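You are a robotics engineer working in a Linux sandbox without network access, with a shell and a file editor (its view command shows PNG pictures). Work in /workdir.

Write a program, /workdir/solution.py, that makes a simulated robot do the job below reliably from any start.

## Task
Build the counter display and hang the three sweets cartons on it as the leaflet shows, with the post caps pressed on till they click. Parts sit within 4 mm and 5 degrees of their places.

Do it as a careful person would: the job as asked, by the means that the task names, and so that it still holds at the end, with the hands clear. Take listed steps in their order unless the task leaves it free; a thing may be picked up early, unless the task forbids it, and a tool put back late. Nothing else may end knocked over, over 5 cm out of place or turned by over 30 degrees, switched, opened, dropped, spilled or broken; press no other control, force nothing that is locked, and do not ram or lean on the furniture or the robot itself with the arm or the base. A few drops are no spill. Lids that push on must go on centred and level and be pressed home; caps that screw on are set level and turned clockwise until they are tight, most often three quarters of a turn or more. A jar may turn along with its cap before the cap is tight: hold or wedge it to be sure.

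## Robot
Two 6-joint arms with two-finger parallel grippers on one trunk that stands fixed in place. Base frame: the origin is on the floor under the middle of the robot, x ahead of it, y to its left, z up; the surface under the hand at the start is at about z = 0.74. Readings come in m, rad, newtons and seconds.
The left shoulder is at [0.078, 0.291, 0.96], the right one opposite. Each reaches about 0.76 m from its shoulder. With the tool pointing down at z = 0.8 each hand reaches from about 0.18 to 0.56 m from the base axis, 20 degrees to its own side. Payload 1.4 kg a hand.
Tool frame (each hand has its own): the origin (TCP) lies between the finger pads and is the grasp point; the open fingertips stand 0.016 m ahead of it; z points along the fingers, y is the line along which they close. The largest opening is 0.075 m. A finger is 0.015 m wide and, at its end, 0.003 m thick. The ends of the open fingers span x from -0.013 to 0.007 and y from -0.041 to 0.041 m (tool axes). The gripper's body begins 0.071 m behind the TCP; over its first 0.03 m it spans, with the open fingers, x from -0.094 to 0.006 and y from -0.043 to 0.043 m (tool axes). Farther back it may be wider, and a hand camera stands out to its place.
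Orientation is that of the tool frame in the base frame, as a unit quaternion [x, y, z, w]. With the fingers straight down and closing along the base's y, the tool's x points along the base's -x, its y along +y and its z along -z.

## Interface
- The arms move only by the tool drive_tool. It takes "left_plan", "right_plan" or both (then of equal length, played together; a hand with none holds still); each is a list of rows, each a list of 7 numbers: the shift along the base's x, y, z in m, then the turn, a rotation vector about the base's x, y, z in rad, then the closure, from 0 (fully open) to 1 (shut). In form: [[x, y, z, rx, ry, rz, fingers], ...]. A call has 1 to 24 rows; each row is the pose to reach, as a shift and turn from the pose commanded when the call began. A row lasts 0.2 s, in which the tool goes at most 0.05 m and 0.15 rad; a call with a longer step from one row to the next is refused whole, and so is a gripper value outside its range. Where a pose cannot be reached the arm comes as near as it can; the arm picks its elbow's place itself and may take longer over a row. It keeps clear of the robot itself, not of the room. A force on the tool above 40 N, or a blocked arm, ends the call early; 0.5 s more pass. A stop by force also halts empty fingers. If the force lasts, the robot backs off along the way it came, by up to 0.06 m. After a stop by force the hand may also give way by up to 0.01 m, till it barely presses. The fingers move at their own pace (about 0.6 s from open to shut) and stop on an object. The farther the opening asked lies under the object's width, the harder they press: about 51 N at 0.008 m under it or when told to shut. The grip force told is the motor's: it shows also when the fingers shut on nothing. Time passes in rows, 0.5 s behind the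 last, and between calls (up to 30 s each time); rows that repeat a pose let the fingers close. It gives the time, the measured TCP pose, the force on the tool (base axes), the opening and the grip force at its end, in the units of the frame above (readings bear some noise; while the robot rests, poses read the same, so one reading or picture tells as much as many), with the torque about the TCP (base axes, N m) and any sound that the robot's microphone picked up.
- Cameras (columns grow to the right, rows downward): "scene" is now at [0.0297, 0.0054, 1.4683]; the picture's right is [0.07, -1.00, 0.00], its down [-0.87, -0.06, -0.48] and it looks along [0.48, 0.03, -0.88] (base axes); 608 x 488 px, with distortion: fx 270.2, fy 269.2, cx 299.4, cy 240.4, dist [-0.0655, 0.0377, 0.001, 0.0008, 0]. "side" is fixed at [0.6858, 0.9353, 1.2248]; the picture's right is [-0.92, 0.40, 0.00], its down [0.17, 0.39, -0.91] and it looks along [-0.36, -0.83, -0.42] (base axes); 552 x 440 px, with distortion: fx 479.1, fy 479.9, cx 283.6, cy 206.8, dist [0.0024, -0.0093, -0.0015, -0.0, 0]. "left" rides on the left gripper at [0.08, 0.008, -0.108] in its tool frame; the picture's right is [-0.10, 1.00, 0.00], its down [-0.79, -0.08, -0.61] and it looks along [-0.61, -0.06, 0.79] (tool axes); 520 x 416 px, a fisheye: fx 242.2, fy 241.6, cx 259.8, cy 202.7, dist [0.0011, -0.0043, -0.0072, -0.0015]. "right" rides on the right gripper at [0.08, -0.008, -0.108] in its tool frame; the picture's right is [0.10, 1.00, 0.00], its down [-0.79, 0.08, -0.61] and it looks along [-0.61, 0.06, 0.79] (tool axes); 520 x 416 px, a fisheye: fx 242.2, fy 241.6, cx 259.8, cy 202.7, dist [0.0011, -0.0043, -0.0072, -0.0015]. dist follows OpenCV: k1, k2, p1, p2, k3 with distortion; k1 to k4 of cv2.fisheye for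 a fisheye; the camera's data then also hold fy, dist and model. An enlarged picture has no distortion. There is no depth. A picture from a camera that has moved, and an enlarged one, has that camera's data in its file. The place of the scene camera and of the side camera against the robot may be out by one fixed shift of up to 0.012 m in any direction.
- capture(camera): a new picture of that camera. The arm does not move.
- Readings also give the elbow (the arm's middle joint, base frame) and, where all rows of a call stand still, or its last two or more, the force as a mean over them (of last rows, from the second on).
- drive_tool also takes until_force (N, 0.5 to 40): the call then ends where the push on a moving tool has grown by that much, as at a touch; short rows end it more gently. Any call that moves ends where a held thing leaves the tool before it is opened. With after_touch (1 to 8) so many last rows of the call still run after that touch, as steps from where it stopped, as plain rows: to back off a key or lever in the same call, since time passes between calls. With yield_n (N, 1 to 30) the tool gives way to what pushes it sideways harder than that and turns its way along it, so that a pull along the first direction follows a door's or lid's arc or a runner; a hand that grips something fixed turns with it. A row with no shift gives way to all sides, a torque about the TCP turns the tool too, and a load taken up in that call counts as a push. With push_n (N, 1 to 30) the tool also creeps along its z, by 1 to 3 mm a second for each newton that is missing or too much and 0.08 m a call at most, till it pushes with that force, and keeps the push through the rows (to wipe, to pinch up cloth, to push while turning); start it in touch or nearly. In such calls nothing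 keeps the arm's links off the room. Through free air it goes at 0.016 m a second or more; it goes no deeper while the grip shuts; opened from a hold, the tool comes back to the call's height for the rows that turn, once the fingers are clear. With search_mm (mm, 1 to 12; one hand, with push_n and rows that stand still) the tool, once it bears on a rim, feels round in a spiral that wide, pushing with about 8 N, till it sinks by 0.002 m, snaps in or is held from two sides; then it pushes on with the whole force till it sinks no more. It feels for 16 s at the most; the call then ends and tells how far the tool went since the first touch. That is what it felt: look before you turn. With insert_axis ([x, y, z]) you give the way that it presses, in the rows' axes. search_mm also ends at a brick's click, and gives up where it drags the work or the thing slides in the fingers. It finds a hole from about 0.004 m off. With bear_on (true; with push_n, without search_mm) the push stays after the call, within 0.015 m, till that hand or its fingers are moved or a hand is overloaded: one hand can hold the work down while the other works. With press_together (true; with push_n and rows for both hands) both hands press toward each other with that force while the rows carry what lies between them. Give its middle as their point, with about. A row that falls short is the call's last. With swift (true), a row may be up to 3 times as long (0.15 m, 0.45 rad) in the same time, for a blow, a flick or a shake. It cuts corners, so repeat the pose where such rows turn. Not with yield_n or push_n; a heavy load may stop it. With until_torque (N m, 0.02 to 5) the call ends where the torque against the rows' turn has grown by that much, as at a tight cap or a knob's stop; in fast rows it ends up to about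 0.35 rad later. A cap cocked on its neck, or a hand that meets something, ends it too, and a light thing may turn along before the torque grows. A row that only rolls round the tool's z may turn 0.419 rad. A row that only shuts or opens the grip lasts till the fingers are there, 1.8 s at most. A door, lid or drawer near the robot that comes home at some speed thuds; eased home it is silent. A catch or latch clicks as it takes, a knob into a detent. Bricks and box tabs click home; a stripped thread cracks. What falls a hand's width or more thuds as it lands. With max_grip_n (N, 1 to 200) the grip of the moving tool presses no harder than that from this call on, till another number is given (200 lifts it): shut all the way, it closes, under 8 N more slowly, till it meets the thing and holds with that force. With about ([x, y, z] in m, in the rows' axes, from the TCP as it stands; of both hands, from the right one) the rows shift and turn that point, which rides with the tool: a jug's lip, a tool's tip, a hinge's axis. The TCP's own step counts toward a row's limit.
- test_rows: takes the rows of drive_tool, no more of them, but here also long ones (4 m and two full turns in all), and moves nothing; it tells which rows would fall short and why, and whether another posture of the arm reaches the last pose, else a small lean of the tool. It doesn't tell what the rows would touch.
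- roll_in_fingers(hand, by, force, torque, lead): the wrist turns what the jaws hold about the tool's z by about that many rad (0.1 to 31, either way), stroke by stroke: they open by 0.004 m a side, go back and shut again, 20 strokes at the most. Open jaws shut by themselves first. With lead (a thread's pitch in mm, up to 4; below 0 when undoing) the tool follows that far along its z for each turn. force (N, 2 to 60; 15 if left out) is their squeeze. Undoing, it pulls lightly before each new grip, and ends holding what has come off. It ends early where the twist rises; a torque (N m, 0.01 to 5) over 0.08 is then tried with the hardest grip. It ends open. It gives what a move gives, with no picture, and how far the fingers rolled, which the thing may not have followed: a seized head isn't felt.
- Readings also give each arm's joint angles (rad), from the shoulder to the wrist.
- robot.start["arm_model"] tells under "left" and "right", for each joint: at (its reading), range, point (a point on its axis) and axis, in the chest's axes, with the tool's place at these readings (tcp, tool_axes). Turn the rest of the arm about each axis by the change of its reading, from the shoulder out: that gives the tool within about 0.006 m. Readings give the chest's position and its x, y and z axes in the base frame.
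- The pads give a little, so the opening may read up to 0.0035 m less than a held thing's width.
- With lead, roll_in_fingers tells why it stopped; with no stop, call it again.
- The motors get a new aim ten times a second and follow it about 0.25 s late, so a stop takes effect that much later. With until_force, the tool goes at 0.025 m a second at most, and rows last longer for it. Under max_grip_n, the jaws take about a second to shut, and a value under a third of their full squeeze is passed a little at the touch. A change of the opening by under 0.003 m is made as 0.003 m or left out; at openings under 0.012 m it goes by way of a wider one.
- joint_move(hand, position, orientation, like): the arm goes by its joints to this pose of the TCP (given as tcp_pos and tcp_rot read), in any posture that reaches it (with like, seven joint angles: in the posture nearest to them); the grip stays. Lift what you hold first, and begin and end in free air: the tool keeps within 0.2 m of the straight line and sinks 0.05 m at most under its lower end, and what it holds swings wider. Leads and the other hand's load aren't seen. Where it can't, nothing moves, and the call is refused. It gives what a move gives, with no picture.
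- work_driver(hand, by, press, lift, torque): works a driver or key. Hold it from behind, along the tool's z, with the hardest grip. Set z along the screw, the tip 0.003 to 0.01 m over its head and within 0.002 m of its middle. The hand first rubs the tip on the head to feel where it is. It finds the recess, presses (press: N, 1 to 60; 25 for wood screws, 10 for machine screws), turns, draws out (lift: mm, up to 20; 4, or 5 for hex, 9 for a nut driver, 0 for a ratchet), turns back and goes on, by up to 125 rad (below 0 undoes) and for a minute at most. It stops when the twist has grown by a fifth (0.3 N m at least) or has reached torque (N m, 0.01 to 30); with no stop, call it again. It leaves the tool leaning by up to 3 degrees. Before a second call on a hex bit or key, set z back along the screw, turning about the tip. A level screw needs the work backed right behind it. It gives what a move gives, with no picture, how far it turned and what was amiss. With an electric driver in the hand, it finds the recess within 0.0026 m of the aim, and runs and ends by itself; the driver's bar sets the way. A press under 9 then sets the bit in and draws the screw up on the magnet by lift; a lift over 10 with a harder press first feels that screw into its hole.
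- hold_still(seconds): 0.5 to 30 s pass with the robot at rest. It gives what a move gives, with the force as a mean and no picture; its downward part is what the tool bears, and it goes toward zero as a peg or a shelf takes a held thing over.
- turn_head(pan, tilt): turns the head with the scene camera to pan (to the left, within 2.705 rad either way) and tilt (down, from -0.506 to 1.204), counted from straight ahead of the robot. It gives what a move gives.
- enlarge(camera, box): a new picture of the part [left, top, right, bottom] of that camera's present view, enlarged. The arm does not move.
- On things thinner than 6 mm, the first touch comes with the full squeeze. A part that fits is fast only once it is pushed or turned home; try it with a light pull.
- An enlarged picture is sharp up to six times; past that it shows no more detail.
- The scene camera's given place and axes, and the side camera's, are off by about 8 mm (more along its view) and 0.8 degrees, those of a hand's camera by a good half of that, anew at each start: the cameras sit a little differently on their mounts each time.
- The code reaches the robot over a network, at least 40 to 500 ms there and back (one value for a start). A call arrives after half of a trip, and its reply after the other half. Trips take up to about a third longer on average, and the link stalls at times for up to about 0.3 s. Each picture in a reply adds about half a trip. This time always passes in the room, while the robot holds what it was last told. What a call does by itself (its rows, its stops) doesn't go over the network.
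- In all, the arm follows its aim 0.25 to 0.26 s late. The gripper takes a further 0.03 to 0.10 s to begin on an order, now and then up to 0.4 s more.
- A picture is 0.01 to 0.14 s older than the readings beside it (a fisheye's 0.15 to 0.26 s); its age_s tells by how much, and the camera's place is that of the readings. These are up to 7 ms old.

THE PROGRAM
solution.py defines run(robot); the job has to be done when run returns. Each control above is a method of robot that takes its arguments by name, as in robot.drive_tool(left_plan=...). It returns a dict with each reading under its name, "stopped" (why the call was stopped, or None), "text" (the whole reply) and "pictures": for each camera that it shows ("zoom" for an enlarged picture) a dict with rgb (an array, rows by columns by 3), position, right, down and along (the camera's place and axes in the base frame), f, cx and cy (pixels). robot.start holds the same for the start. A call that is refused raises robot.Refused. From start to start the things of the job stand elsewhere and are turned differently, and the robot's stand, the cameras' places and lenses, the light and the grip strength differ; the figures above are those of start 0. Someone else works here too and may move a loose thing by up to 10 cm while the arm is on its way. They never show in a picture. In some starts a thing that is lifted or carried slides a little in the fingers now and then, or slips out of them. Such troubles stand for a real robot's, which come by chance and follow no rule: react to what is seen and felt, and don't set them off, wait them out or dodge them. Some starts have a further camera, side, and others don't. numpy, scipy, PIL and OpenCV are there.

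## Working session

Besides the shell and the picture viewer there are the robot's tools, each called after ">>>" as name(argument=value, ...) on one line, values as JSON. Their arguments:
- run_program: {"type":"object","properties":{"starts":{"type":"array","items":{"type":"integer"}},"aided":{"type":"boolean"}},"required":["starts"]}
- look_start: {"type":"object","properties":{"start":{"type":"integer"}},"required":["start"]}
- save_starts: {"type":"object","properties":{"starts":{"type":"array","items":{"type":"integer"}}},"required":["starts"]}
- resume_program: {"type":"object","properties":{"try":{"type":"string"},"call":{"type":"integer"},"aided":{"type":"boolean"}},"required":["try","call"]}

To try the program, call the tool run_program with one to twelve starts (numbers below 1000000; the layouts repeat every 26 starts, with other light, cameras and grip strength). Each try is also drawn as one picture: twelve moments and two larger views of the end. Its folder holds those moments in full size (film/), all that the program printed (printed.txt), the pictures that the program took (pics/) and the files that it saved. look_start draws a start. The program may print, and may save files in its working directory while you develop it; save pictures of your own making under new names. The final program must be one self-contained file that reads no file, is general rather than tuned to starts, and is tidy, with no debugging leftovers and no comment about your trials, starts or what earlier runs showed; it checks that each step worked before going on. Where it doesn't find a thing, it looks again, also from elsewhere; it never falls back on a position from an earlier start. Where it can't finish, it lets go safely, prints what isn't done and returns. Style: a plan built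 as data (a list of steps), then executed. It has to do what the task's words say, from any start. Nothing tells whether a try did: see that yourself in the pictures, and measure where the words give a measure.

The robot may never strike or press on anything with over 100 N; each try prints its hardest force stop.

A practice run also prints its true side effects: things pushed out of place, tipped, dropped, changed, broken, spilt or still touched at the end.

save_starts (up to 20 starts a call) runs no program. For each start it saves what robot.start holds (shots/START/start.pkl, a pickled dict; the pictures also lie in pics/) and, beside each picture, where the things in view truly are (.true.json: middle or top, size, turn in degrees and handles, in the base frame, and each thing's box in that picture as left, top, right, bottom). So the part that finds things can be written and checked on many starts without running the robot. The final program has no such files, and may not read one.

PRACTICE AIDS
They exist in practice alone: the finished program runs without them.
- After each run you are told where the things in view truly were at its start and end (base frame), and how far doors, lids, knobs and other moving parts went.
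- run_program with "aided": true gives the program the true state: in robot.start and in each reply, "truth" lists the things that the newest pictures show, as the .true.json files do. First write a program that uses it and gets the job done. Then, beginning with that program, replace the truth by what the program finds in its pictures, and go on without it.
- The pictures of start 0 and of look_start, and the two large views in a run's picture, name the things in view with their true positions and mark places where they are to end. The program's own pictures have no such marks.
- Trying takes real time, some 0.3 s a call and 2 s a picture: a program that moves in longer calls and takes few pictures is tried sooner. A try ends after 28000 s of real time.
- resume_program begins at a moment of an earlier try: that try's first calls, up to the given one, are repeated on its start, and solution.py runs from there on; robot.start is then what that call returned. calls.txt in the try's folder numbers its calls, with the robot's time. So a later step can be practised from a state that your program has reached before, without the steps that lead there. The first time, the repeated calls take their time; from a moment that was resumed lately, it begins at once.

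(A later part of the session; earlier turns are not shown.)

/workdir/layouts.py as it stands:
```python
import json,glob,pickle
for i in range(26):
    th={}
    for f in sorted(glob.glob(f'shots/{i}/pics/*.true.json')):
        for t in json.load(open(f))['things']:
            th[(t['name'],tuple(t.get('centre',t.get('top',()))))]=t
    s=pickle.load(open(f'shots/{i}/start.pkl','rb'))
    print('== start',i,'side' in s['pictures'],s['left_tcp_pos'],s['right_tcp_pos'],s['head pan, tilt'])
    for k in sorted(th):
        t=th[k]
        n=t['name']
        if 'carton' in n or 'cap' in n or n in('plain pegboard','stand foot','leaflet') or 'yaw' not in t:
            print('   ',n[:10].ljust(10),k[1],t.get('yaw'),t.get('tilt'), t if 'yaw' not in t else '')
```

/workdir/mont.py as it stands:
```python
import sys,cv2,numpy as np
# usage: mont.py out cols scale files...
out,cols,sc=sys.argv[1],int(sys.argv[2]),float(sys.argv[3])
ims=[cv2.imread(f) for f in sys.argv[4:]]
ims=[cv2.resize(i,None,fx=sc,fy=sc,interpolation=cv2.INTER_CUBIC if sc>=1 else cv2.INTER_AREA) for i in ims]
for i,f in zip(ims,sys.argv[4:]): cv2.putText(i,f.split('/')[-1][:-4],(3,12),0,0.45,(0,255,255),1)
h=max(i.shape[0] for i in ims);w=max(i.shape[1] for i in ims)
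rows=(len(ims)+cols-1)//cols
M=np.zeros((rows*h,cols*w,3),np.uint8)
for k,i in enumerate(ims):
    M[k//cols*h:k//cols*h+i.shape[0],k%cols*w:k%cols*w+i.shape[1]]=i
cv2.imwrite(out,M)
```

>>> run_program(starts=[3], aided=true)

```text
start 3: the program ran to its end; ended at 14 s after 20 calls; force stops 0; side effects: none; picture: runs/005_start3/film.png
truly, at the start (base frame, m): grooved post middle [0.61, -0.15, 0.874], turned -90.0 degrees; grooved post middle [0.61, -0.24, 0.874], turned -90.0 degrees; plain pegboard middle [0.485, 0.395, 0.784], turned -90.0 degrees; notched pegboard middle [0.575, 0.395, 0.791], turned -90.0 degrees; header sign middle [0.395, 0.395, 0.774], turned -90.0 degrees; display hook middle [0.488, -0.14, 0.781], turned -90.0 degrees; red sweets carton middle [0.32, -0.336, 0.797], turned 100.0 degrees; display hook middle [0.488, -0.21, 0.781], turned -90.0 degrees; yellow sweets carton middle [0.409, -0.287, 0.797], turned -116.0 degrees; display hook middle [0.488, -0.28, 0.781], turned -90.0 degrees; pink sweets carton middle [0.362, -0.038, 0.797], turned 61.0 degrees; post cap middle [0.348, 0.436, 0.757], turned 10.0 degrees; post cap middle [0.664, -0.127, 0.757], turned -67.0 degrees
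truly, at the end (base frame, m): grooved post middle [0.61, -0.15, 0.874], turned -90.0 degrees; grooved post middle [0.61, -0.24, 0.874], turned -90.0 degrees; plain pegboard middle [0.485, 0.395, 0.784], turned -90.0 degrees; notched pegboard middle [0.575, 0.395, 0.791], turned -90.0 degrees; header sign middle [0.395, 0.395, 0.774], turned -90.0 degrees; display hook middle [0.488, -0.14, 0.781], turned -90.0 degrees; red sweets carton middle [0.32, -0.336, 0.797], turned 100.0 degrees; display hook middle [0.488, -0.21, 0.781], turned -90.0 degrees; yellow sweets carton middle [0.409, -0.287, 0.797], turned -116.0 degrees; display hook middle [0.488, -0.28, 0.781], turned -90.0 degrees; pink sweets carton middle [0.362, -0.038, 0.797], turned 61.0 degrees; post cap middle [0.348, 0.436, 0.757], turned 10.0 degrees; post cap middle [0.664, -0.127, 0.757], turned -67.0 degrees
0.1362, 0.9891, 1.1087]), 'right': array([-0.8877, -0.4605,  0.    ]), 'down': array([-0.1149,  0.2214, -0.9684]), 'along': array([ 0.446 , -0.8596, -0.2495]), 'f': 4451.1, 'cx': -562.9, 'cy': 180.3, 'age_s': 0.08, 'rgb': (443, 552, 3)}
7.88 times; it has an f, cx and cy of its own 0.5584125518798828 {'position': array([0.1362, 0.9891, 1.1087]), 'right': array([-0.8877, -0.4605,  0.    ]), 'down': array([-0.1149,  0.2214, -0.9684]), 'along': array([ 0.446 , -0.8596, -0.2495]), 'f': 4451.1, 'cx': -168.8, 'cy': 14.9, 'age_s': 0.087, 'rgb': (443, 552, 3)}
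6.13 times; it has an f, cx and cy of its own 0.6094346046447754 {'position': array([0.1362, 0.9891, 1.1087]), 'right': array([-0.8877, -0.4605,  0.    ]), 'down': array([-0.1149,  0.2214, -0.9684]), 'along': array([ 0.446 , -0.8596, -0.2495]), 'f': 3460.6, 'cx': 261.3, 'cy': -165.5, 'age_s': 0.043, 'rgb': (443, 552, 3)}
3.68 times; it has an f, cx and cy of its own 0.5946712493896484 {'position': array([0.1362, 0.9891, 1.1087]), 'right': array([-0.8877, -0.4605,  0.    ]), 'down': array([-0.1149,  0.2214, -0.9684]), 'along': array([ 0.446 , -0.8596, -0.2495]), 'f': 2077.5, 'cx': 583.6, 'cy': -110.5, 'age_s': 0.106, 'rgb': (443, 552, 3)}
3.68 times; it has an f, cx and cy of its own 0.7138900756835938 {'position': array([0.1362, 0.9891, 1.1087]), 'right': array([-0.8877, -0.4605,  0.    ]), 'down': array([-0.1149,  0.2214, -0.9684]), 'along': array([ 0.446 , -0.8596, -0.2495]), 'f': 2076.3, 'cx': 241.4, 'cy': -216.6, 'age_s': 0.063, 'rgb': (443, 552, 3)}
7.88 times; it has an f, cx and cy of its own 0.6328434944152832 {'position': array([0.1362, 0.9891, 1.1087]), 'right': array([-0.8877, -0.4605,  0.    ]), 'down': array([-0.1149,  0.2214, -0.9684]), 'along': array([ 0.446 , -0.8596, -0.2495]), 'f': 4451.1, 'cx': -862.0, 'cy': 22.4, 'age_s': 0.056, 'rgb': (443, 552, 3)}
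7.88 times; it has an f, cx and cy of its own 0.5780136585235596 {'position': array([0.1362, 0.9891, 1.1087]), 'right': array([-0.8877, -0.4605,  0.    ]), 'down': array([-0.1149,  0.2214, -0.9684]), 'along': array([ 0.446 , -0.8596, -0.2495]), 'f': 4451.1, 'cx': -1059.1, 'cy': 266.4, 'age_s': 0.069, 'rgb': (443, 552, 3)}
11.02 times; it has an f, cx and cy of its own 0.5407402515411377 {'position': array([0.1362, 0.9891, 1.1087]), 'right': array([-0.8877, -0.4605,  0.    ]), 'down': array([-0.1149,  0.2214, -0.9684]), 'along': array([ 0.446 , -0.8596, -0.2495]), 'f': 6225.5, 'cx': -346.1, 'cy': -1610.0, 'age_s': 0.082, 'rgb': (443, 552, 3)}
```

```bash
cd /workdir; ls runs; P=$(ls -d runs/*start3 | tail -1)/pics; ls $P | head -30; python3 mont.py /tmp/a.png 3 1 $P/00[1-9]_zoom.png;  python3 mont.py /tmp/b.png 3 1 $P/01[1-9]_zoom.png
```

```text
003_start4
004_start4
005_start3
000_left.json
000_left.png
000_right.json
000_right.png
000_scene.json
000_scene.png
000_side.json
000_side.png
001_zoom.json
001_zoom.png
002_zoom.json
002_zoom.png
003_zoom.json
003_zoom.png
004_zoom.json
004_zoom.png
005_zoom.json
005_zoom.png
006_zoom.json
006_zoom.png
007_zoom.json
007_zoom.png
008_zoom.json
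008_zoom.png
010_zoom.json
010_zoom.png
011_zoom.json
011_zoom.png
012_zoom.json
012_zoom.png
```

View /tmp/a.png

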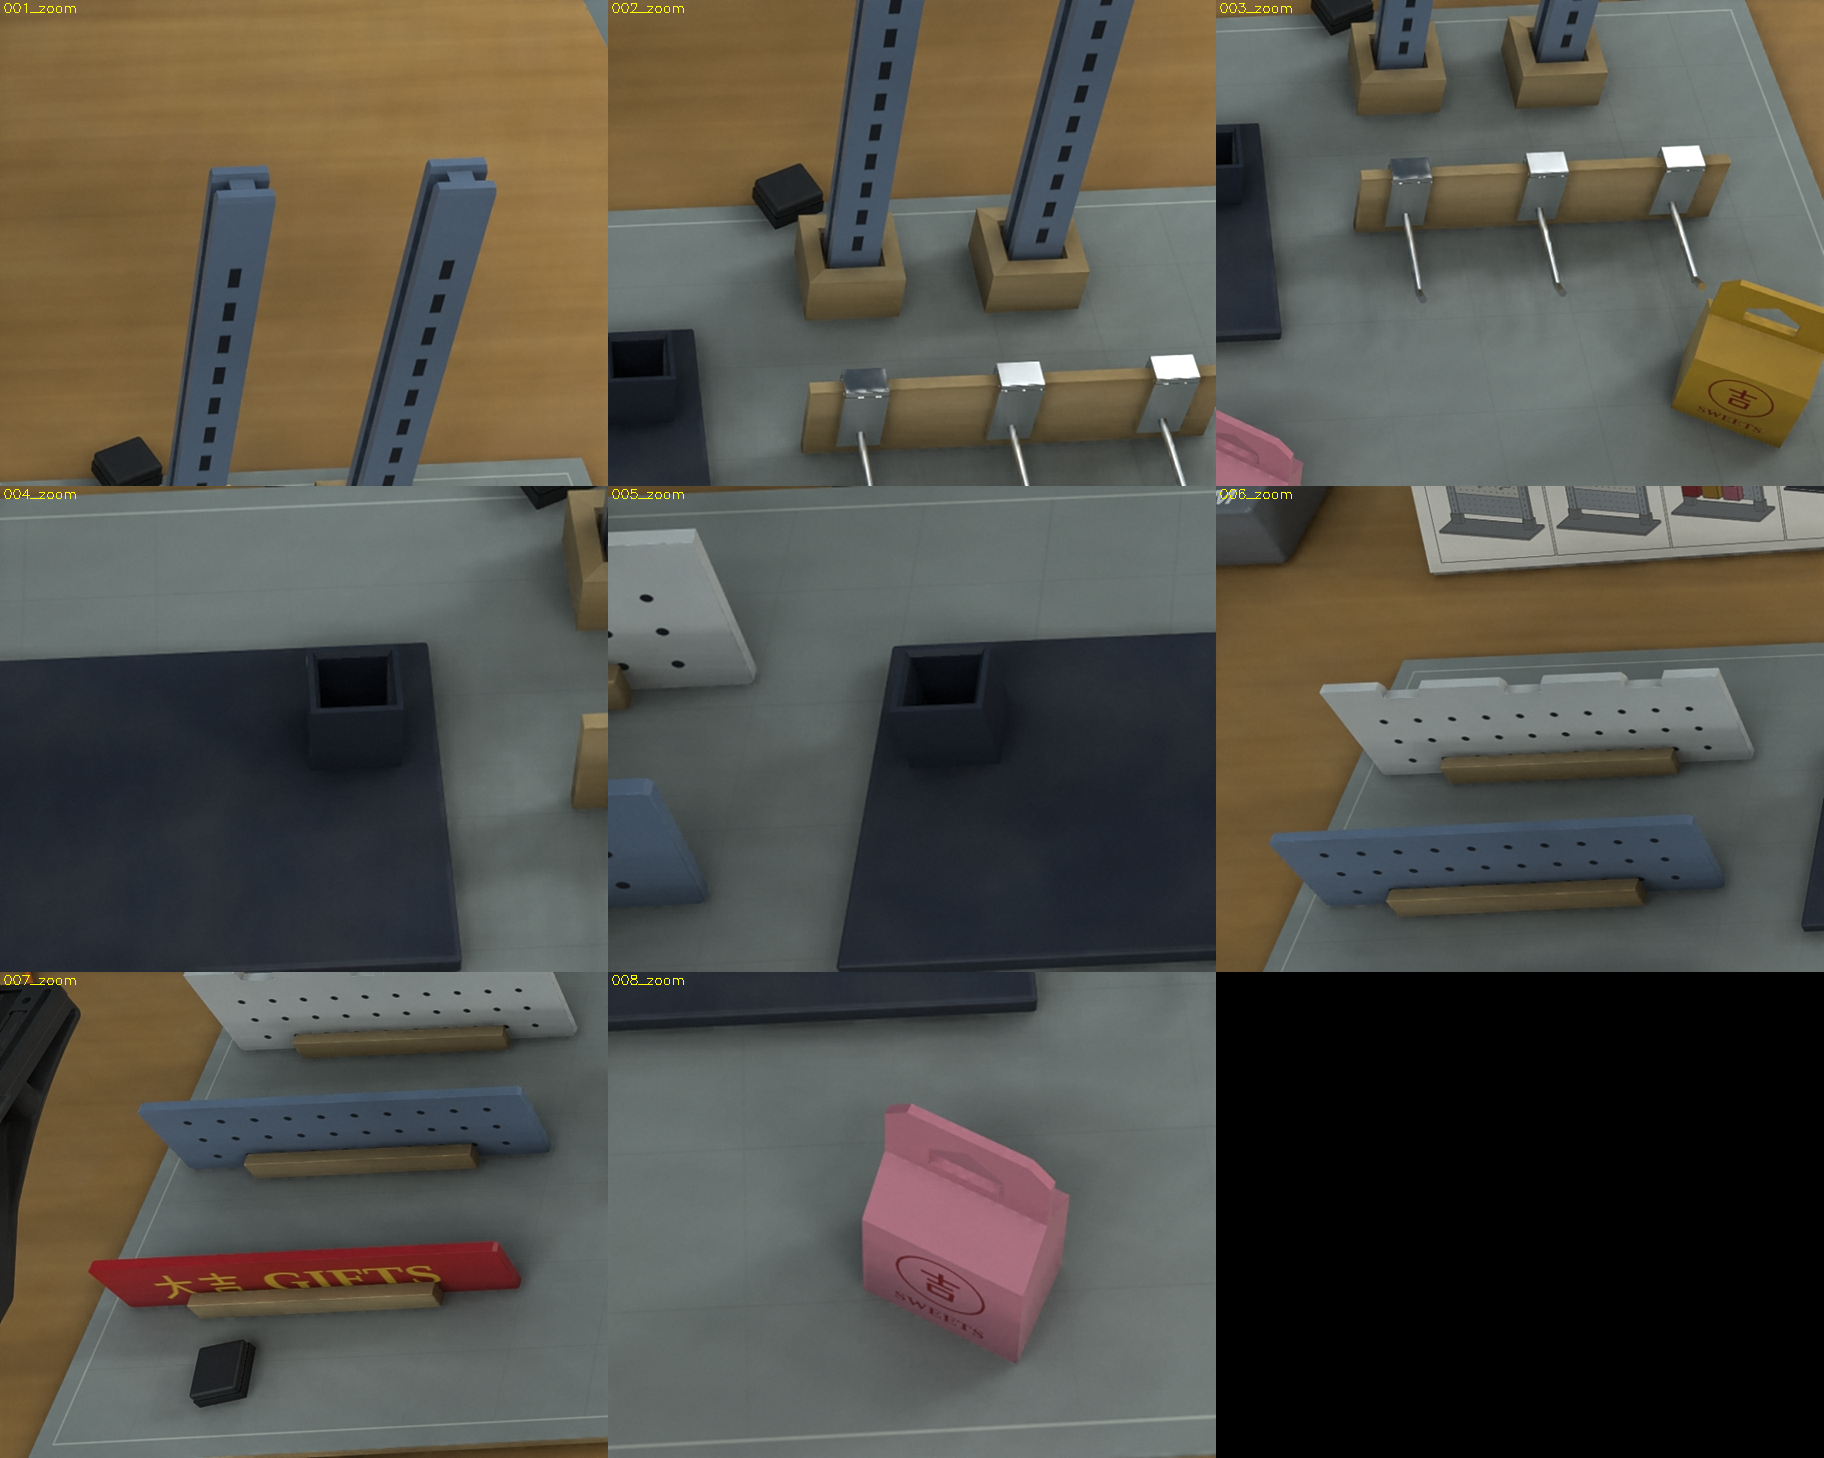

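View /tmp/b.png

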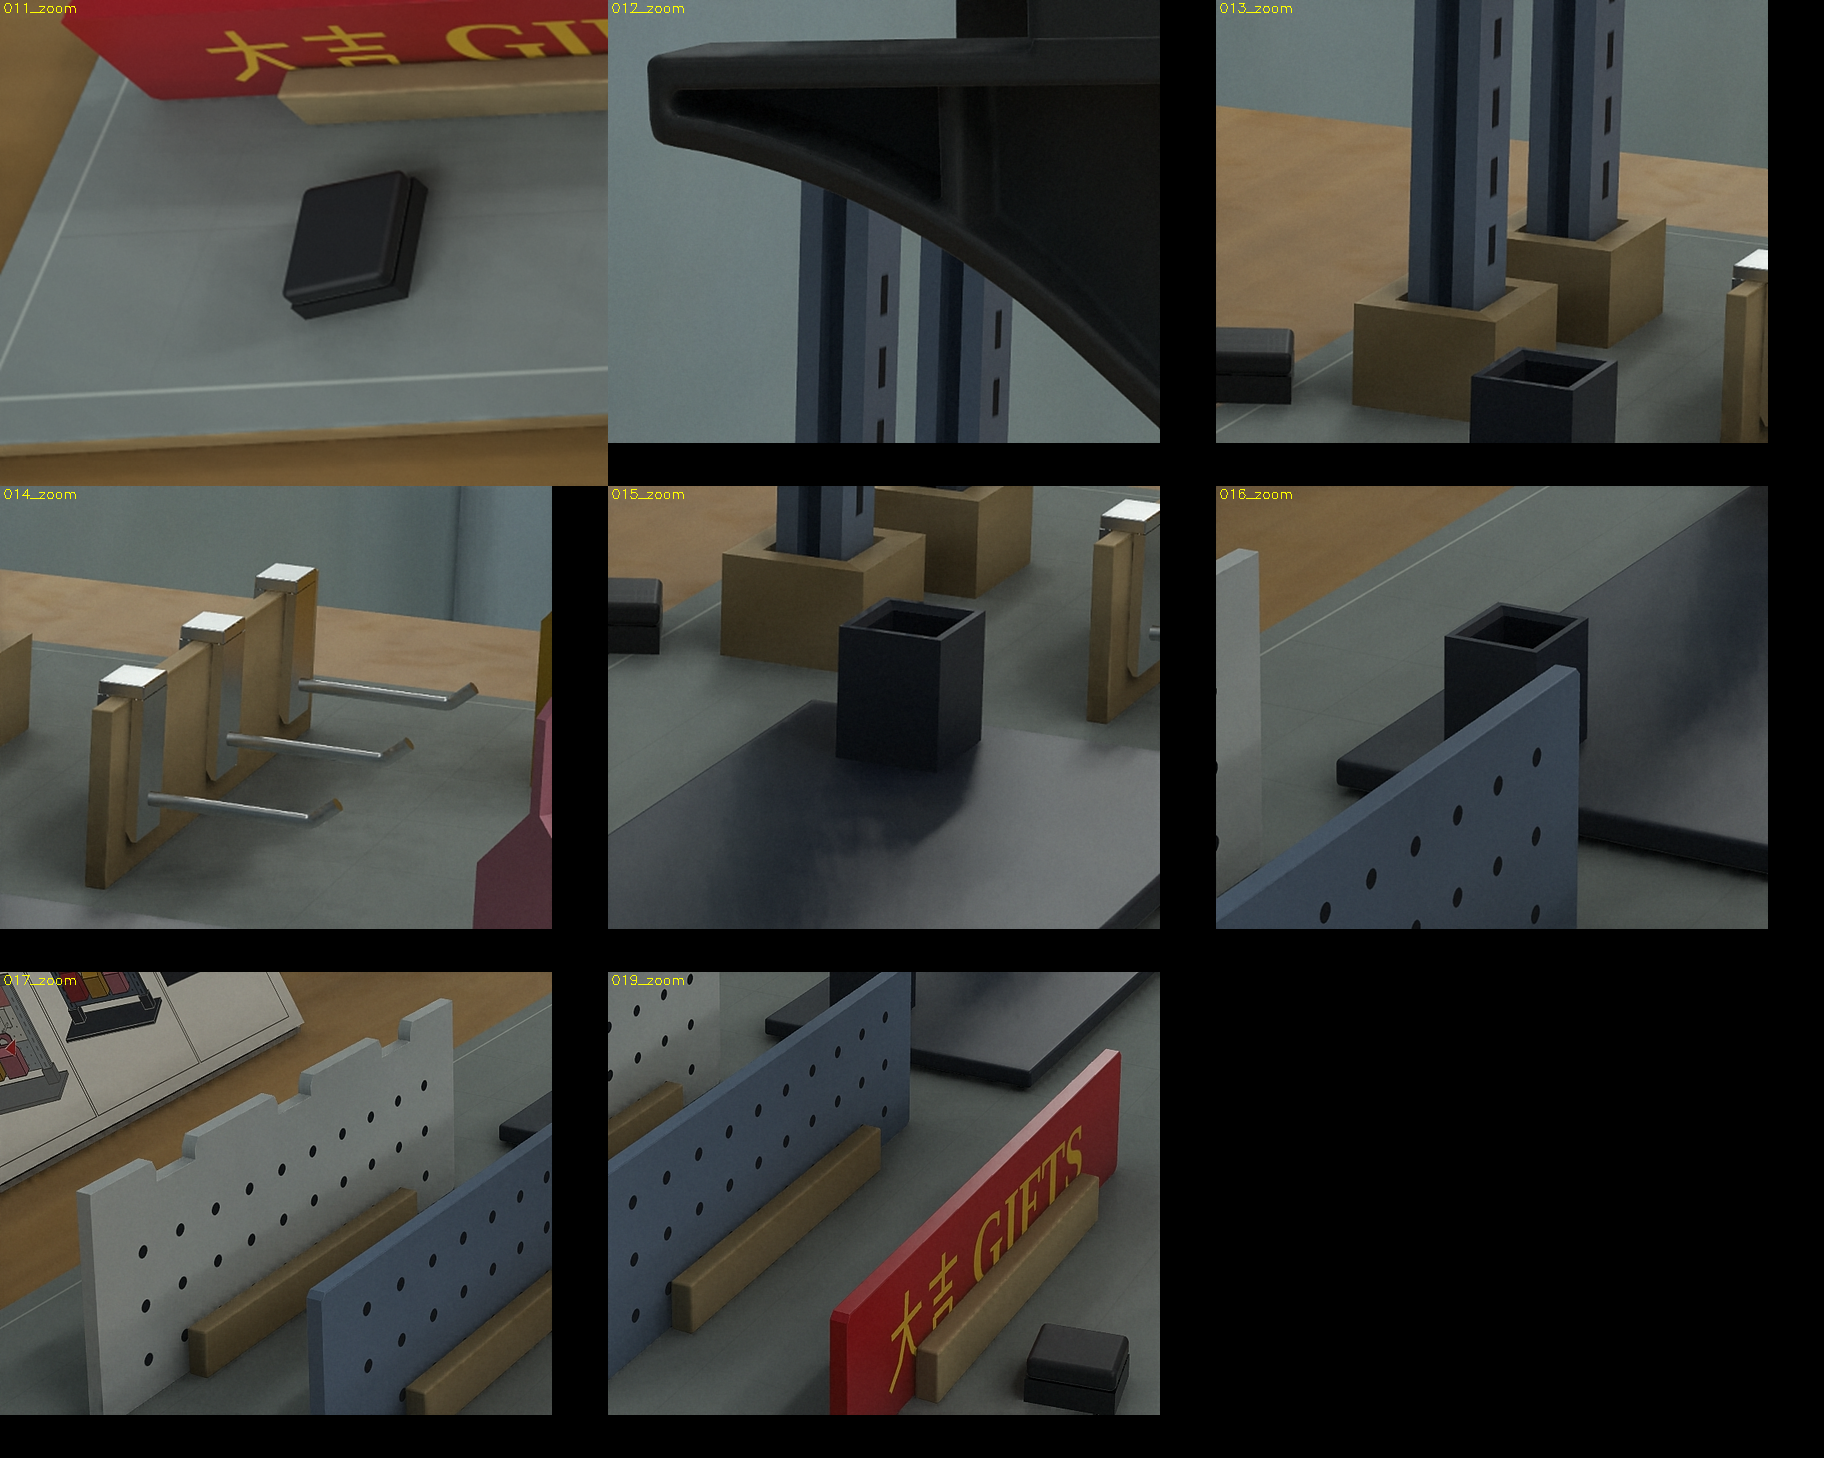

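```bash
cd /workdir; head -c 1800 runs/005_start3/printed.txt; ls runs/005_start3/pics | wc -l
```

```text
/workdir/runs/005_start3 solution.py ['.link', 'solution.py', 'printed.txt', 'pics'] 2 True 3.13.15 (main, Aug  5 2026, 12:25:43) [GCC 15.3.0]
[{'name': 'grooved post', 'centre': [0.61, -0.15, 0.874], 'size': [0.024, 0.02, 0.25], 'yaw': -90.0, 'tilt': 0, 'foot_top_z': [0.749, 0.999]}, {'name': 'grooved post', 'centre': [0.61, -0.24, 0.874], 'size': [0.024, 0.02, 0.25], 'yaw': -90.0, 'tilt': 0, 'foot_top_z': [0.749, 0.999]}, {'name': 'plain pegboard', 'centre': [0.485, 0.395, 0.784], 'size': [0.228, 0.006, 0.07], 'yaw': -90.0, 'tilt': 0, 'foot_top_z': [0.749, 0.819]}, {'name': 'notched pegboard', 'centre': [0.575, 0.395, 0.791], 'size': [0.228, 0.006, 0.085], 'yaw': -90.0, 'tilt': 0, 'foot_top_z': [0.749, 0.834]}, {'name': 'header sign', 'centre': [0.395, 0.395, 0.774], 'size': [0.228, 0.006, 0.05], 'yaw': -90.0, 'tilt': 0, 'foot_top_z': [0.749, 0.799]}, {'name': 'display hook', 'centre': [0.488, -0.14, 0.781], 'size': [0.02, 0.068, 0.044], 'yaw': -90.0, 'tilt': 1, 'foot_top_z': [0.758, 0.803]}, {'name': 'red sweets carton', 'centre': [0.32, -0.336, 0.797], 'size': [0.052, 0.034, 0.096], 'yaw': 100.0, 'tilt': 0, 'foot_top_z': [0.749, 0.845]}, {'name': 'display hook', 'centre': [0.488, -0.21, 0.781], 'size': [0.02, 0.068, 0.044], 'yaw': -90.0, 'tilt': 1, 'foot_top_z': [0.758, 0.803]}, {'name': 'yellow sweets carton', 'centre': [0.409, -0.287, 0.797], 'size': [0.052, 0.034, 0.096], 'yaw': -116.0, 'tilt': 0, 'foot_top_z': [0.749, 0.845]}, {'name': 'display hook', 'centre': [0.488, -0.28, 0.781], 'size': [0.02, 0.068, 0.044], 'yaw': -90.0, 'tilt': 1, 'foot_top_z': [0.758, 0.803]}, {'name': 'pink sweets carton', 'centre': [0.362, -0.038, 0.797], 'size': [0.052, 0.034, 0.096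], 'yaw': 61.0, 'tilt': 0, 'foot_top_z': [0.749, 0.845]}, {'name': 'post cap', 'centre': [0.348, 0.436, 48
```

```bash
mkdir -p /workdir/dev; cd /workdir/dev; cat > k0.py <<'E'
import pickle,numpy as np
from scipy.spatial.transform import Rotation as Rot
np.set_printoptions(precision=4,suppress=True,linewidth=150)
for i in (0,2,7):
  s=pickle.load(open(f'../shots/{i}/start.pkl','rb'))
  for h in ('left','right'):
    m=s['arm_model'][h]
    P=np.array(m['point']);A=np.array(m['axis']);q=np.array(m['at'])
    tcp=np.array(m['tcp']);R=np.array(m['tool_axes']).T
    ref=np.array([0,0,0,np.pi/2,np.pi/2,np.pi/2,0])
    for j in range(6,-1,-1):
        if j==2: continue
        r=Rot.from_rotvec(A[j]/np.linalg.norm(A[j])*(ref[j]-q[j])).as_matrix()
        P[j+1:]=(P[j+1:]-P[j])@r.T+P[j];A[j+1:]=A[j+1:]@r.T
        tcp=r@(tcp-P[j])+P[j];R=r@R
    print(h);print(np.c_[P,A][[0,1,3,4,5,6]]);print(tcp,R.ravel())
E
python3 k0.py
```

```text
left
[[ 0.06    0.3    -0.0409  0.      0.     -1.    ]
 [ 0.08    0.3    -0.      0.      1.      0.    ]
 [ 0.08    0.3     0.264   0.      1.      0.    ]
 [ 0.325   0.3     0.3241  0.      1.      0.    ]
 [ 0.3645  0.3     0.25    1.     -0.      0.    ]
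 [ 0.325   0.3001  0.2148 -0.     -0.      1.    ]]
[0.281  0.3    0.0837] [-1. -0.  0. -0.  1.  0. -0.  0. -1.]
right
[[ 0.06   -0.3    -0.0409  0.      0.      1.    ]
 [ 0.08   -0.2999  0.     -0.0001  1.      0.    ]
 [ 0.08   -0.2999  0.264  -0.0001  1.      0.    ]
 [ 0.325  -0.2999  0.324  -0.0001  1.     -0.    ]
 [ 0.3645 -0.3     0.25   -1.     -0.0001  0.0001]
 [ 0.325  -0.3     0.2147 -0.0001 -0.     -1.    ]]
[ 0.281  -0.3     0.0837] [-1.     -0.     -0.0001 -0.      1.     -0.      0.0001 -0.     -1.    ]
left
[[ 0.06    0.3    -0.0409  0.      0.     -1.    ]
 [ 0.0799  0.3     0.      0.0001  1.      0.    ]
 [ 0.0801  0.3     0.264   0.0001  1.     -0.    ]
 [ 0.325   0.3     0.324   0.0001  1.     -0.    ]
 [ 0.3645  0.3     0.25    1.     -0.0001 -0.0001]
 [ 0.3251  0.2999  0.2147  0.0001  0.      1.    ]]
[0.281  0.3    0.0837] [-1.      0.0002 -0.0001  0.0002  1.     -0.      0.0001 -0.     -1.    ]
right
[[ 0.06   -0.3    -0.0409  0.      0.      1.    ]
 [ 0.08   -0.3     0.      0.      1.      0.    ]
 [ 0.08   -0.3     0.264   0.      1.      0.    ]
 [ 0.325  -0.3     0.324   0.      1.     -0.    ]
 [ 0.3645 -0.3     0.25   -1.      0.      0.0001]
 [ 0.325  -0.3     0.2147 -0.      0.     -1.    ]]
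[ 0.281  -0.3     0.0837] [-1.     -0.     -0.     -0.0001  1.      0.      0.0001  0.     -1.    ]
left
[[ 0.06    0.3    -0.0409  0.      0.     -1.    ]
 [ 0.08    0.3     0.     -0.0001  1.      0.    ]
 [ 0.08    0.3     0.264  -0.0001  1.     -0.    ]
 [ 0.325   0.3     0.324  -0.0001  1.     -0.    ]
 [ 0.3645  0.3     0.25    1.      0.0001 -0.0001]
 [ 0.325   0.3     0.2147  0.0001 -0.0001  1.    ]]
[0.281  0.3    0.0837] [-1.      0.     -0.0001 -0.0001  1.      0.0001  0.0001  0.0001 -1.    ]
right
[[ 0.06   -0.3    -0.0409  0.      0.      1.    ]
 [ 0.08   -0.2999  0.     -0.0001  1.      0.    ]
 [ 0.08   -0.3     0.264  -0.0001  1.     -0.    ]
 [ 0.325  -0.3     0.3241 -0.0001  1.     -0.    ]
 [ 0.3645 -0.2999  0.25   -1.     -0.0001  0.0001]
 [ 0.325  -0.3     0.2148 -0.     -0.0001 -1.    ]]
[ 0.281  -0.2999  0.0837] [-1.     -0.     -0.     -0.      1.     -0.0001  0.0001 -0.0001 -1.    ]
```

```bash
cd /workdir/dev; cat > kin.py <<'E'
import numpy as np
from scipy.spatial.transform import Rotation as Rot
X,Y,Z=np.eye(3)
def rot(axis,a): return Rot.from_rotvec(np.asarray(axis,float)*a).as_matrix()
def pose(p=(0,0,0),R=None):
    T=np.eye(4);T[:3,3]=p
    if R is not None:T[:3,:3]=R
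    return T
def inv(T):
    return pose(-T[:3,:3].T@T[:3,3],T[:3,:3].T)
DOWN=np.diag([-1.,1,-1])
LO=np.array([-2.583,-1.5359,0.035,-1.5359,0.035,-2.0595]);HI=np.array([3.019,2.0595,3.054,1.5359,3.1067,2.0595])
UP,FORE,FANG,WR=0.264,np.hypot(0.245,0.06),np.arctan2(0.06,0.245),0.074
W2T=np.array([0.044,0,0.1663])
def ik(side,T):
    s=1 if side=='left' else -1
    R=T[:3,:3];W=T[:3,3]-R@W2T-np.array([0.06,0.3*s,0.96])
    az=np.arctan2(W[1],W[0]);r=np.hypot(W[0],W[1])-0.02
    Rl=rot(Z,-az)@R
    z=Rl[:,2]
    pitch=np.arctan2(z[0],-z[2]); yaw=np.arcsin(np.clip(z[1],-1,1))
    a,b=r-WR*np.sin(pitch),W[2]+WR*np.cos(pitch)
    d=np.hypot(a,b)
    c=(UP**2+d*d-FORE**2)/(2*UP*d)
    if abs(c)>1: return None
    q2=np.arctan2(a,b)-np.arccos(c)
    fa=np.arctan2(b-UP*np.cos(q2),a-UP*np.sin(q2))
    lean=FANG-fa
    q3=lean-q2+np.pi/2
    q4=np.pi/2-pitch-lean
    M=(rot(Y,-pitch)@rot(X,yaw)).T@Rl@DOWN.T
    roll=np.arctan2(M[1,0],M[0,0])
    return np.array([-s*az,q2,q3,q4,np.pi/2+s*yaw,s*roll])
def frames(side,q):
    s=1 if side=='left' else -1
    T1=pose([0.06,0.3*s,0.96],rot(Z,-s*q[0]))
    T2=T1@pose([0.02,0,0],rot(Y,q[1]))
    T3=T2@pose([0,0,0.264],rot(Y,q[2]-np.pi/2))
    T4=T3@pose([0.245,0,0.06],rot(Y,q[3]-np.pi/2))
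    T5=T4@pose([0,0,-WR],rot(X,s*(q[4]-np.pi/2)))
    T6=T5@pose([0,0,0],rot(Z,s*q[5])@DOWN)
    return [T1,T2,T3,T4,T5,T6@pose(W2T)]
def fk(side,q): return frames(side,q)[-1]
def margin(side,T):
    q=ik(side,T)
    if q is None: return -1
    m=np.minimum(q-LO,HI-q); m[2]=min(m[2],q[2]-FANG-0.1)
    return m.min()
if __name__=='__main__':
    import pickle
    np.set_printoptions(precision=4,suppress=True,linewidth=150)
    for i in (0,2,7):
        s=pickle.load(open(f'../shots/{i}/start.pkl','rb'))
        for h in ('left','right'):
            q=np.array(s[h+'_joint angles'])[[0,1,3,4,5,6]]
            T=fk(h,q);print(q,ik(h,T),T[:3,3],s[h+'_tcp_pos'])
    for _ in range(5):
        q=np.random.uniform([-1,0,.5,-1,.5,-2],[1,1,2,1,2.5,2]);print(q,ik('left',fk('left',q))-q,ik('right',fk('right',q))-q)
E
python3 kin.py
cat > k1.py <<'E'
from kin import *
# panel entry: tool closing along x, leaning in the y-z plane
for fx,fy in [(0.365,0.13),(0.415,0.08),(0.415,-0.07),(0.465,0.13),(0.465,-0.07),(0.515,0.13),(0.515,0.08),(0.515,-0.02)]:
  print('foot',fx,fy)
  for side in ('left','right'):
   for sg in (1,-1):
    for off in (0,0.06 if side=='left' else -0.06):
     out=[]
     for lean in range(-70,71,10):
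        R=rot(X,np.radians(lean))@rot(Z,sg*np.pi/2)@DOWN
        top=0
        zs=[z for z in np.arange(0.84,1.15,0.005) if margin(side,pose([fx+0.035,fy+off,z],R))>0.05]
        out.append('%3d-%3d'%(round(zs[0]*100),round(zs[-1]*100)) if zs else '   -   ')
     if any(o.strip()!='-' for o in out): print(side[0],'%2d %5.2f'%(sg,off),' '.join(out))
E
python3 k1.py
```

```text
[0.492 0.199 1.468 1.473 1.574 0.49 ] [0.492 0.199 1.468 1.473 1.574 0.49 ] [0.3002 0.1484 1.0146] [0.3, 0.1479, 1.0147]
[0.52  0.25  1.405 1.485 1.567 0.517] [0.52  0.25  1.405 1.485 1.567 0.517] [ 0.3063 -0.1332  1.0147] [0.3064, -0.133, 1.0152]
[-0.579  0.073  1.618  1.447  1.576 -0.578] [-0.579  0.073  1.618  1.447  1.576 -0.578] [0.2587 0.4597 1.0132] [0.2587, 0.4599, 1.0132]
[-0.574  0.075  1.616  1.443  1.581 -0.572] [-0.574  0.075  1.616  1.443  1.581 -0.572] [ 0.2603 -0.4599  1.0131] [0.26, -0.4598, 1.0128]
[0.731 0.23  1.429 1.489 1.569 0.73 ] [0.731 0.23  1.429 1.489 1.569 0.73 ] [0.26   0.0809 1.0152] [0.2601, 0.0811, 1.0152]
[0.52  0.25  1.405 1.485 1.566 0.511] [0.52  0.25  1.405 1.485 1.566 0.511] [ 0.3062 -0.1333  1.0147] [0.306, -0.1332, 1.0147]
[0.9376 0.8097 1.9521 0.3548 2.1126 1.1584] [ 0. -0.  0. -0. -0.  0.] [ 0. -0.  0. -0. -0.  0.]
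[0.5262 0.3748 1.5725 0.7994 1.4865 0.0929] [ 0. -0.  0. -0.  0.  0.] [ 0. -0.  0. -0.  0.  0.]
[ 0.9959  0.1424  0.8012 -0.0926  2.302  -0.6773] [-0.  0. -0.  0.  0.  0.] [-0.  0. -0.  0.  0.  0.]
[-0.1885  0.9755  1.6796  0.9556  0.7392  1.7237] [ 0. -0.  0.  0. -0.  0.] [ 0. -0.  0.  0. -0.  0.]
[ 0.1024  0.38    0.8033 -0.484   1.2526 -0.1974] [ 0. -0.  0. -0.  0. -0.] [ 0. -0.  0. -0.  0. -0.]
foot 0.365 0.13
l  1  0.00  84-115  84-114  84-112  84-110  84-108  84-106  84-103  84-101  84- 98    -       -       -       -       -       -   
l  1  0.06  84-104  84-106  84-106  84-106  84-105  84-104  84-103  84-101  84- 99  84- 97    -       -       -       -       -   
l -1  0.00  84-114  84-112  84-110  84-108  84-106  84-103  84-101  84- 99  84- 96  84- 92  84- 88    -       -       -       -   
l -1  0.06  84-102  84-104  84-105  84-105  84-104  84-103  84-102  84-100  84- 98  84- 96  84- 93  84- 90    -       -       -   
r  1  0.00    -       -       -       -       -       -       -       -       -     84- 86  84- 94  84-102  84-108  84-113  84-115
r  1 -0.06    -       -       -       -       -       -       -       -     84- 89  84- 96  84-102  84-107  84-112  84-115  84-115
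foot 0.415 0.08
l  1  0.00  84-115  84-115  84-113  84-110  84-107  84-104  84-100  84- 97    -       -       -       -       -       -       -   
l  1  0.06  84-112  84-111  84-109  84-107  84-105  84-103  84-101  84- 98  84- 96    -       -       -       -       -       -   
l -1  0.00  84-115  84-113  84-109  84-106  84-103  84-100  84- 97  84- 92  84- 88    -       -       -       -       -       -   
l -1  0.06  84-110  84-108  84-106  84-105  84-103  84-101  84- 98  84- 96  84- 93  84- 89  84- 84    -       -       -       -   
r  1  0.00    -       -       -       -       -       -       -       -       -     84- 85  84- 94  84-100  84-106  84-111  84-115
r  1 -0.06    -       -       -       -       -       -       -       -     84- 88  84- 94  84-100  84-105  84-109  84-114  84-115
foot 0.415 -0.07
l -1  0.00  84-115  84-112  84-107  84-101  84- 95  84- 88    -       -       -       -       -       -       -       -       -   
l -1  0.06  84-115  84-114  84-109  84-105  84-101  84- 96  84- 90    -       -       -       -       -       -       -       -   
r  1  0.00    -       -       -       -       -       -     84- 87  84- 92  84- 96  84-100  84-103  84-106  84-110  84-113  84-115
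r  1 -0.06    -       -       -       -       -     84- 88  84- 92  84- 96  84- 98  84-101  84-103  84-105  84-107  84-109  84-111
r -1  0.00    -       -       -       -       -       -       -       -     84-100  84-104  84-107  84-110  84-114  84-115  84-115
r -1 -0.06    -       -       -       -       -       -     84- 95  84- 98  84-101  84-103  84-106  84-108  84-110  84-112  84-114
foot 0.465 0.13
l  1  0.00  84-111  84-109  84-106  84-104  84-102  84-100  84- 97  84- 94  84- 91  84- 87    -       -       -       -       -   
l  1  0.06  84- 99  84-101  84-102  84-101  84-100  84- 99  84- 97  84- 96  84- 94  84- 90  84- 87    -       -       -       -   
l -1  0.00  84-107  84-105  84-103  84-101  84- 99  84- 96  84- 94  84- 90  84- 86    -       -       -       -       -       -   
l -1  0.06  84- 97  84- 99  84- 99  84- 99  84- 98  84- 97  84- 95  84- 93  84- 91  84- 88    -       -       -       -       -   
r  1  0.00    -       -       -       -       -       -       -       -       -       -       -       -     84- 92  84-101  84-108
r  1 -0.06    -       -       -       -       -       -       -       -       -       -       -     84- 92  84- 99  84-105  84-112
foot 0.465 -0.07
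l -1  0.00  84-112  84-105  84- 99  84- 92    -       -       -       -       -       -       -       -       -       -       -   
l -1  0.06  84-113  84-108  84-103  84- 98  84- 92  84- 86    -       -       -       -       -       -       -       -       -   
r  1  0.00    -       -       -       -       -       -       -     84- 84  84- 90  84- 94  84- 98  84-101  84-105  84-109  84-113
r  1 -0.06    -       -       -       -       -       -     84- 86  84- 90  84- 94  84- 96  84- 99  84-101  84-103  84-105  84-107
r -1  0.00    -       -       -       -       -       -       -     84- 92  84- 96  84-100  84-103  84-106  84-110  84-114  84-115
r -1 -0.06    -       -       -       -       -     84- 87  84- 91  84- 94  84- 97  84-100  84-102  84-104  84-106  84-109  84-111
foot 0.515 0.13
l  1  0.00  84-105  84-103  84-101  84- 98  84- 96  84- 94  84- 90  84- 88    -       -       -       -       -       -       -   
l  1  0.06  84- 92  84- 95  84- 96  84- 95  84- 94  84- 93  84- 92  84- 90  84- 87    -       -       -       -       -       -   
l -1  0.00  84-101  84- 99  84- 97  84- 94  84- 92  84- 88  84- 84    -       -       -       -       -       -       -       -   
l -1  0.06  84- 91  84- 94  84- 94  84- 93  84- 92  84- 90  84- 88  84- 86    -       -       -       -       -       -       -   
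r  1  0.00    -       -       -       -       -       -       -       -       -       -       -       -       -     84- 86  84- 98
r  1 -0.06    -       -       -       -       -       -       -       -       -       -       -       -     84- 86  84- 96  84-104
foot 0.515 0.08
l  1  0.00  84-112  84-107  84-103  84-100  84- 96  84- 92  84- 88    -       -       -       -       -       -       -       -   
l  1  0.06  84-103  84-102  84-100  84- 98  84- 96  84- 94  84- 91  84- 88  84- 84    -       -       -       -       -       -   
l -1  0.00  84-105  84-101  84- 97  84- 93  84- 89    -       -       -       -       -       -       -       -       -       -   
l -1  0.06  84-100  84- 98  84- 96  84- 94  84- 92  84- 89  84- 85    -       -       -       -       -       -       -       -   
r  1  0.00    -       -       -       -       -       -       -       -       -       -       -       -     84- 84  84- 94  84-103
r  1 -0.06    -       -       -       -       -       -       -       -       -       -       -     84- 84  84- 92  84- 99  84-106
r -1 -0.06    -       -       -       -       -       -       -       -       -       -     84- 91    -       -       -       -   
foot 0.515 -0.02
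l  1  0.00    -       -       -       -     84- 91    -       -       -       -       -       -       -       -       -       -   
l  1  0.06    -     84-108  84-104  84-100  84- 96  84- 91  84- 85    -       -       -       -       -       -       -       -   
l -1  0.00  84-106  84- 99  84- 92  84- 84    -       -       -       -       -       -       -       -       -       -       -   
l -1  0.06  84-106  84-101  84- 96  84- 91  84- 85    -       -       -       -       -       -       -       -       -       -   
r  1  0.00    -       -       -       -       -       -       -       -       -       -       -     84- 90  84- 95  84-100  84-106
r  1 -0.06    -       -       -       -       -       -       -       -       -       -     84- 89  84- 93  84- 97  84-101  84-105
r -1  0.00    -       -       -       -       -       -       -       -       -     84- 89  84- 94  84- 99  84-104  84-108    -   
r -1 -0.06    -       -       -       -       -       -       -       -     84- 88  84- 92  84- 96  84-100  84-103  84-107  84-112
```

```bash
cd /workdir
cd dev; cat > vis.py <<'E'
import numpy as np, cv2
from scipy.spatial import ConvexHull
from kin import *

def twist(d):
    return pose(d[:3], Rot.from_rotvec(d[3:]).as_matrix())
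def untwist(T):
    return np.r_[T[:3,3], Rot.from_matrix(T[:3,:3]).as_rotvec()]
def apply(T,P):
    return np.asarray(P)@T[:3,:3].T+T[:3,3]

class Picture:
    def __init__(s,d):
        s.rgb=d['rgb']; s.h,s.w=s.rgb.shape[:2]
        s.f=np.array([d['f'],d.get('fy',d['f'])]); s.c=np.array([d['cx'],d['cy']])
        s.model=d.get('model'); s.dist=np.array(d.get('dist',[0.]*5))
        R=np.array([d['right'],d['down'],d['along']]).T
        s.read=pose(d['position'],Rot.from_matrix(R).as_matrix())
        s.img=cv2.GaussianBlur(np.sqrt(s.rgb.astype(np.float32)+4),(0,0),0.7)
    def project(s,P):
        k=s.dist
        if s.model=='fisheye':
            r=np.hypot(P[...,0],P[...,1])+1e-12
            t=np.minimum(np.arctan2(r,P[...,2]),1.3); t2=t*t
            xy=P[...,:2]*(t*(1+t2*(k[0]+t2*(k[1]+t2*(k[2]+t2*k[3]))))/r)[...,None]
        else:
            xy=P[...,:2]/np.maximum(P[...,2:],1e-3)
            if s.model:
                x,y=xy[...,0],xy[...,1]; r2=np.minimum(x*x+y*y,3)
                g=1+r2*(k[0]+r2*(k[1]+r2*k[4]))
                xy=np.stack([x*g+2*k[2]*x*y+k[3]*(r2+2*x*x),y*g+k[2]*(r2+2*y*y)+2*k[3]*x*y],-1)
        return xy*s.f+s.c
    def ray(s,uv):
        uv=np.asarray(uv,float).reshape(-1,1,2)
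        K=np.array([[s.f[0],0,s.c[0]],[0,s.f[1],s.c[1]],[0,0,1]])
        xy=cv2.fisheye.undistortPoints(uv,K,s.dist) if s.model=='fisheye' else cv2.undistortPoints(uv,K,s.dist)
        d=np.c_[xy.reshape(-1,2),np.ones(len(uv))]
        return d/np.linalg.norm(d,axis=1,keepdims=True)
def load(path):
    import json
    d=json.load(open(path+'.json')); d['rgb']=cv2.imread(path+'.png')[:,:,::-1].copy()
    return Picture(d)
E
cat ../runs/005_start3/pics/001_zoom.json; echo; ls ../runs/005_start3/pics/ | tr '\n' ' '
cat > t0.py <<'E'
from vis import *
# pixel convention: compare zoom with base
P='../runs/005_start3/pics/'
b=load(P+'000_scene')
for n in ('001','003','006','007','008'):
    z=load(P+n+'_zoom')
    uv=np.mgrid[0:z.h,0:z.w][::-1].transpose(1,2,0).astype(float)
    ray=np.dstack([(uv-z.c)/z.f,np.ones((z.h,z.w))])
    m=b.project(ray).astype(np.float32)
    w=cv2.remap(b.rgb,m[...,0],m[...,1],cv2.INTER_CUBIC)
    s=z.f[0]/b.f[0]
    g1=cv2.GaussianBlur(z.rgb.astype(np.float32).mean(2),(0,0),s*.7);g2=w.astype(np.float32).mean(2)
    cc,M=cv2.findTransformECC(g1,g2,np.eye(2,3,dtype=np.float32),cv2.MOTION_TRANSLATION)
    print(n,s,M[:,2],M[:,2]/s,cc)
E
python3 t0.py
```

```text
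{"position": [0.0497, -0.0045, 1.491], "right": [-0.0476, -0.9989, 0.0], "down": [-0.7213, 0.0344, -0.6917], "along": [0.6909, -0.0329, -0.7222], "f": 1811.4, "cx": -78.7, "cy": 368.3, "age_s": 0.037}
000_left.json 000_left.png 000_right.json 000_right.png 000_scene.json 000_scene.png 000_side.json 000_side.png 001_zoom.json 001_zoom.png 002_zoom.json 002_zoom.png 003_zoom.json 003_zoom.png 004_zoom.json 004_zoom.png 005_zoom.json 005_zoom.png 006_zoom.json 006_zoom.png 007_zoom.json 007_zoom.png 008_zoom.json 008_zoom.png 010_zoom.json 010_zoom.png 011_zoom.json 011_zoom.png 012_zoom.json 012_zoom.png 013_zoom.json 013_zoom.png 014_zoom.json 014_zoom.png 015_zoom.json 015_zoom.png 016_zoom.json 016_zoom.png 017_zoom.json 017_zoom.png 019_zoom.json 019_zoom.png 020_zoom.json 020_zoom.png 021_zoom.json 021_zoom.png 022_zoom.json 022_zoom.png 001 7.491315136476427 [-1.9147631 -2.95518  ] [-0.25559772 -0.39448079] 0.9774400091530586
003 6.616211745244003 [-1.9126844 -2.2290988] [-0.28909057 -0.33691467] 0.9555753925466333
006 5.8320926385442515 [-1.5484221 -1.613602 ] [-0.26550026 -0.27667634] 0.9738725741452864
007 5.285359801488833 [-2.3455613 -1.4689089] [-0.4437846  -0.27792032] 0.9692691276689323
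008 9.889991728701405 [-3.124163  -6.1366253] [-0.31589136 -0.62048841] 0.9713133739563958
```

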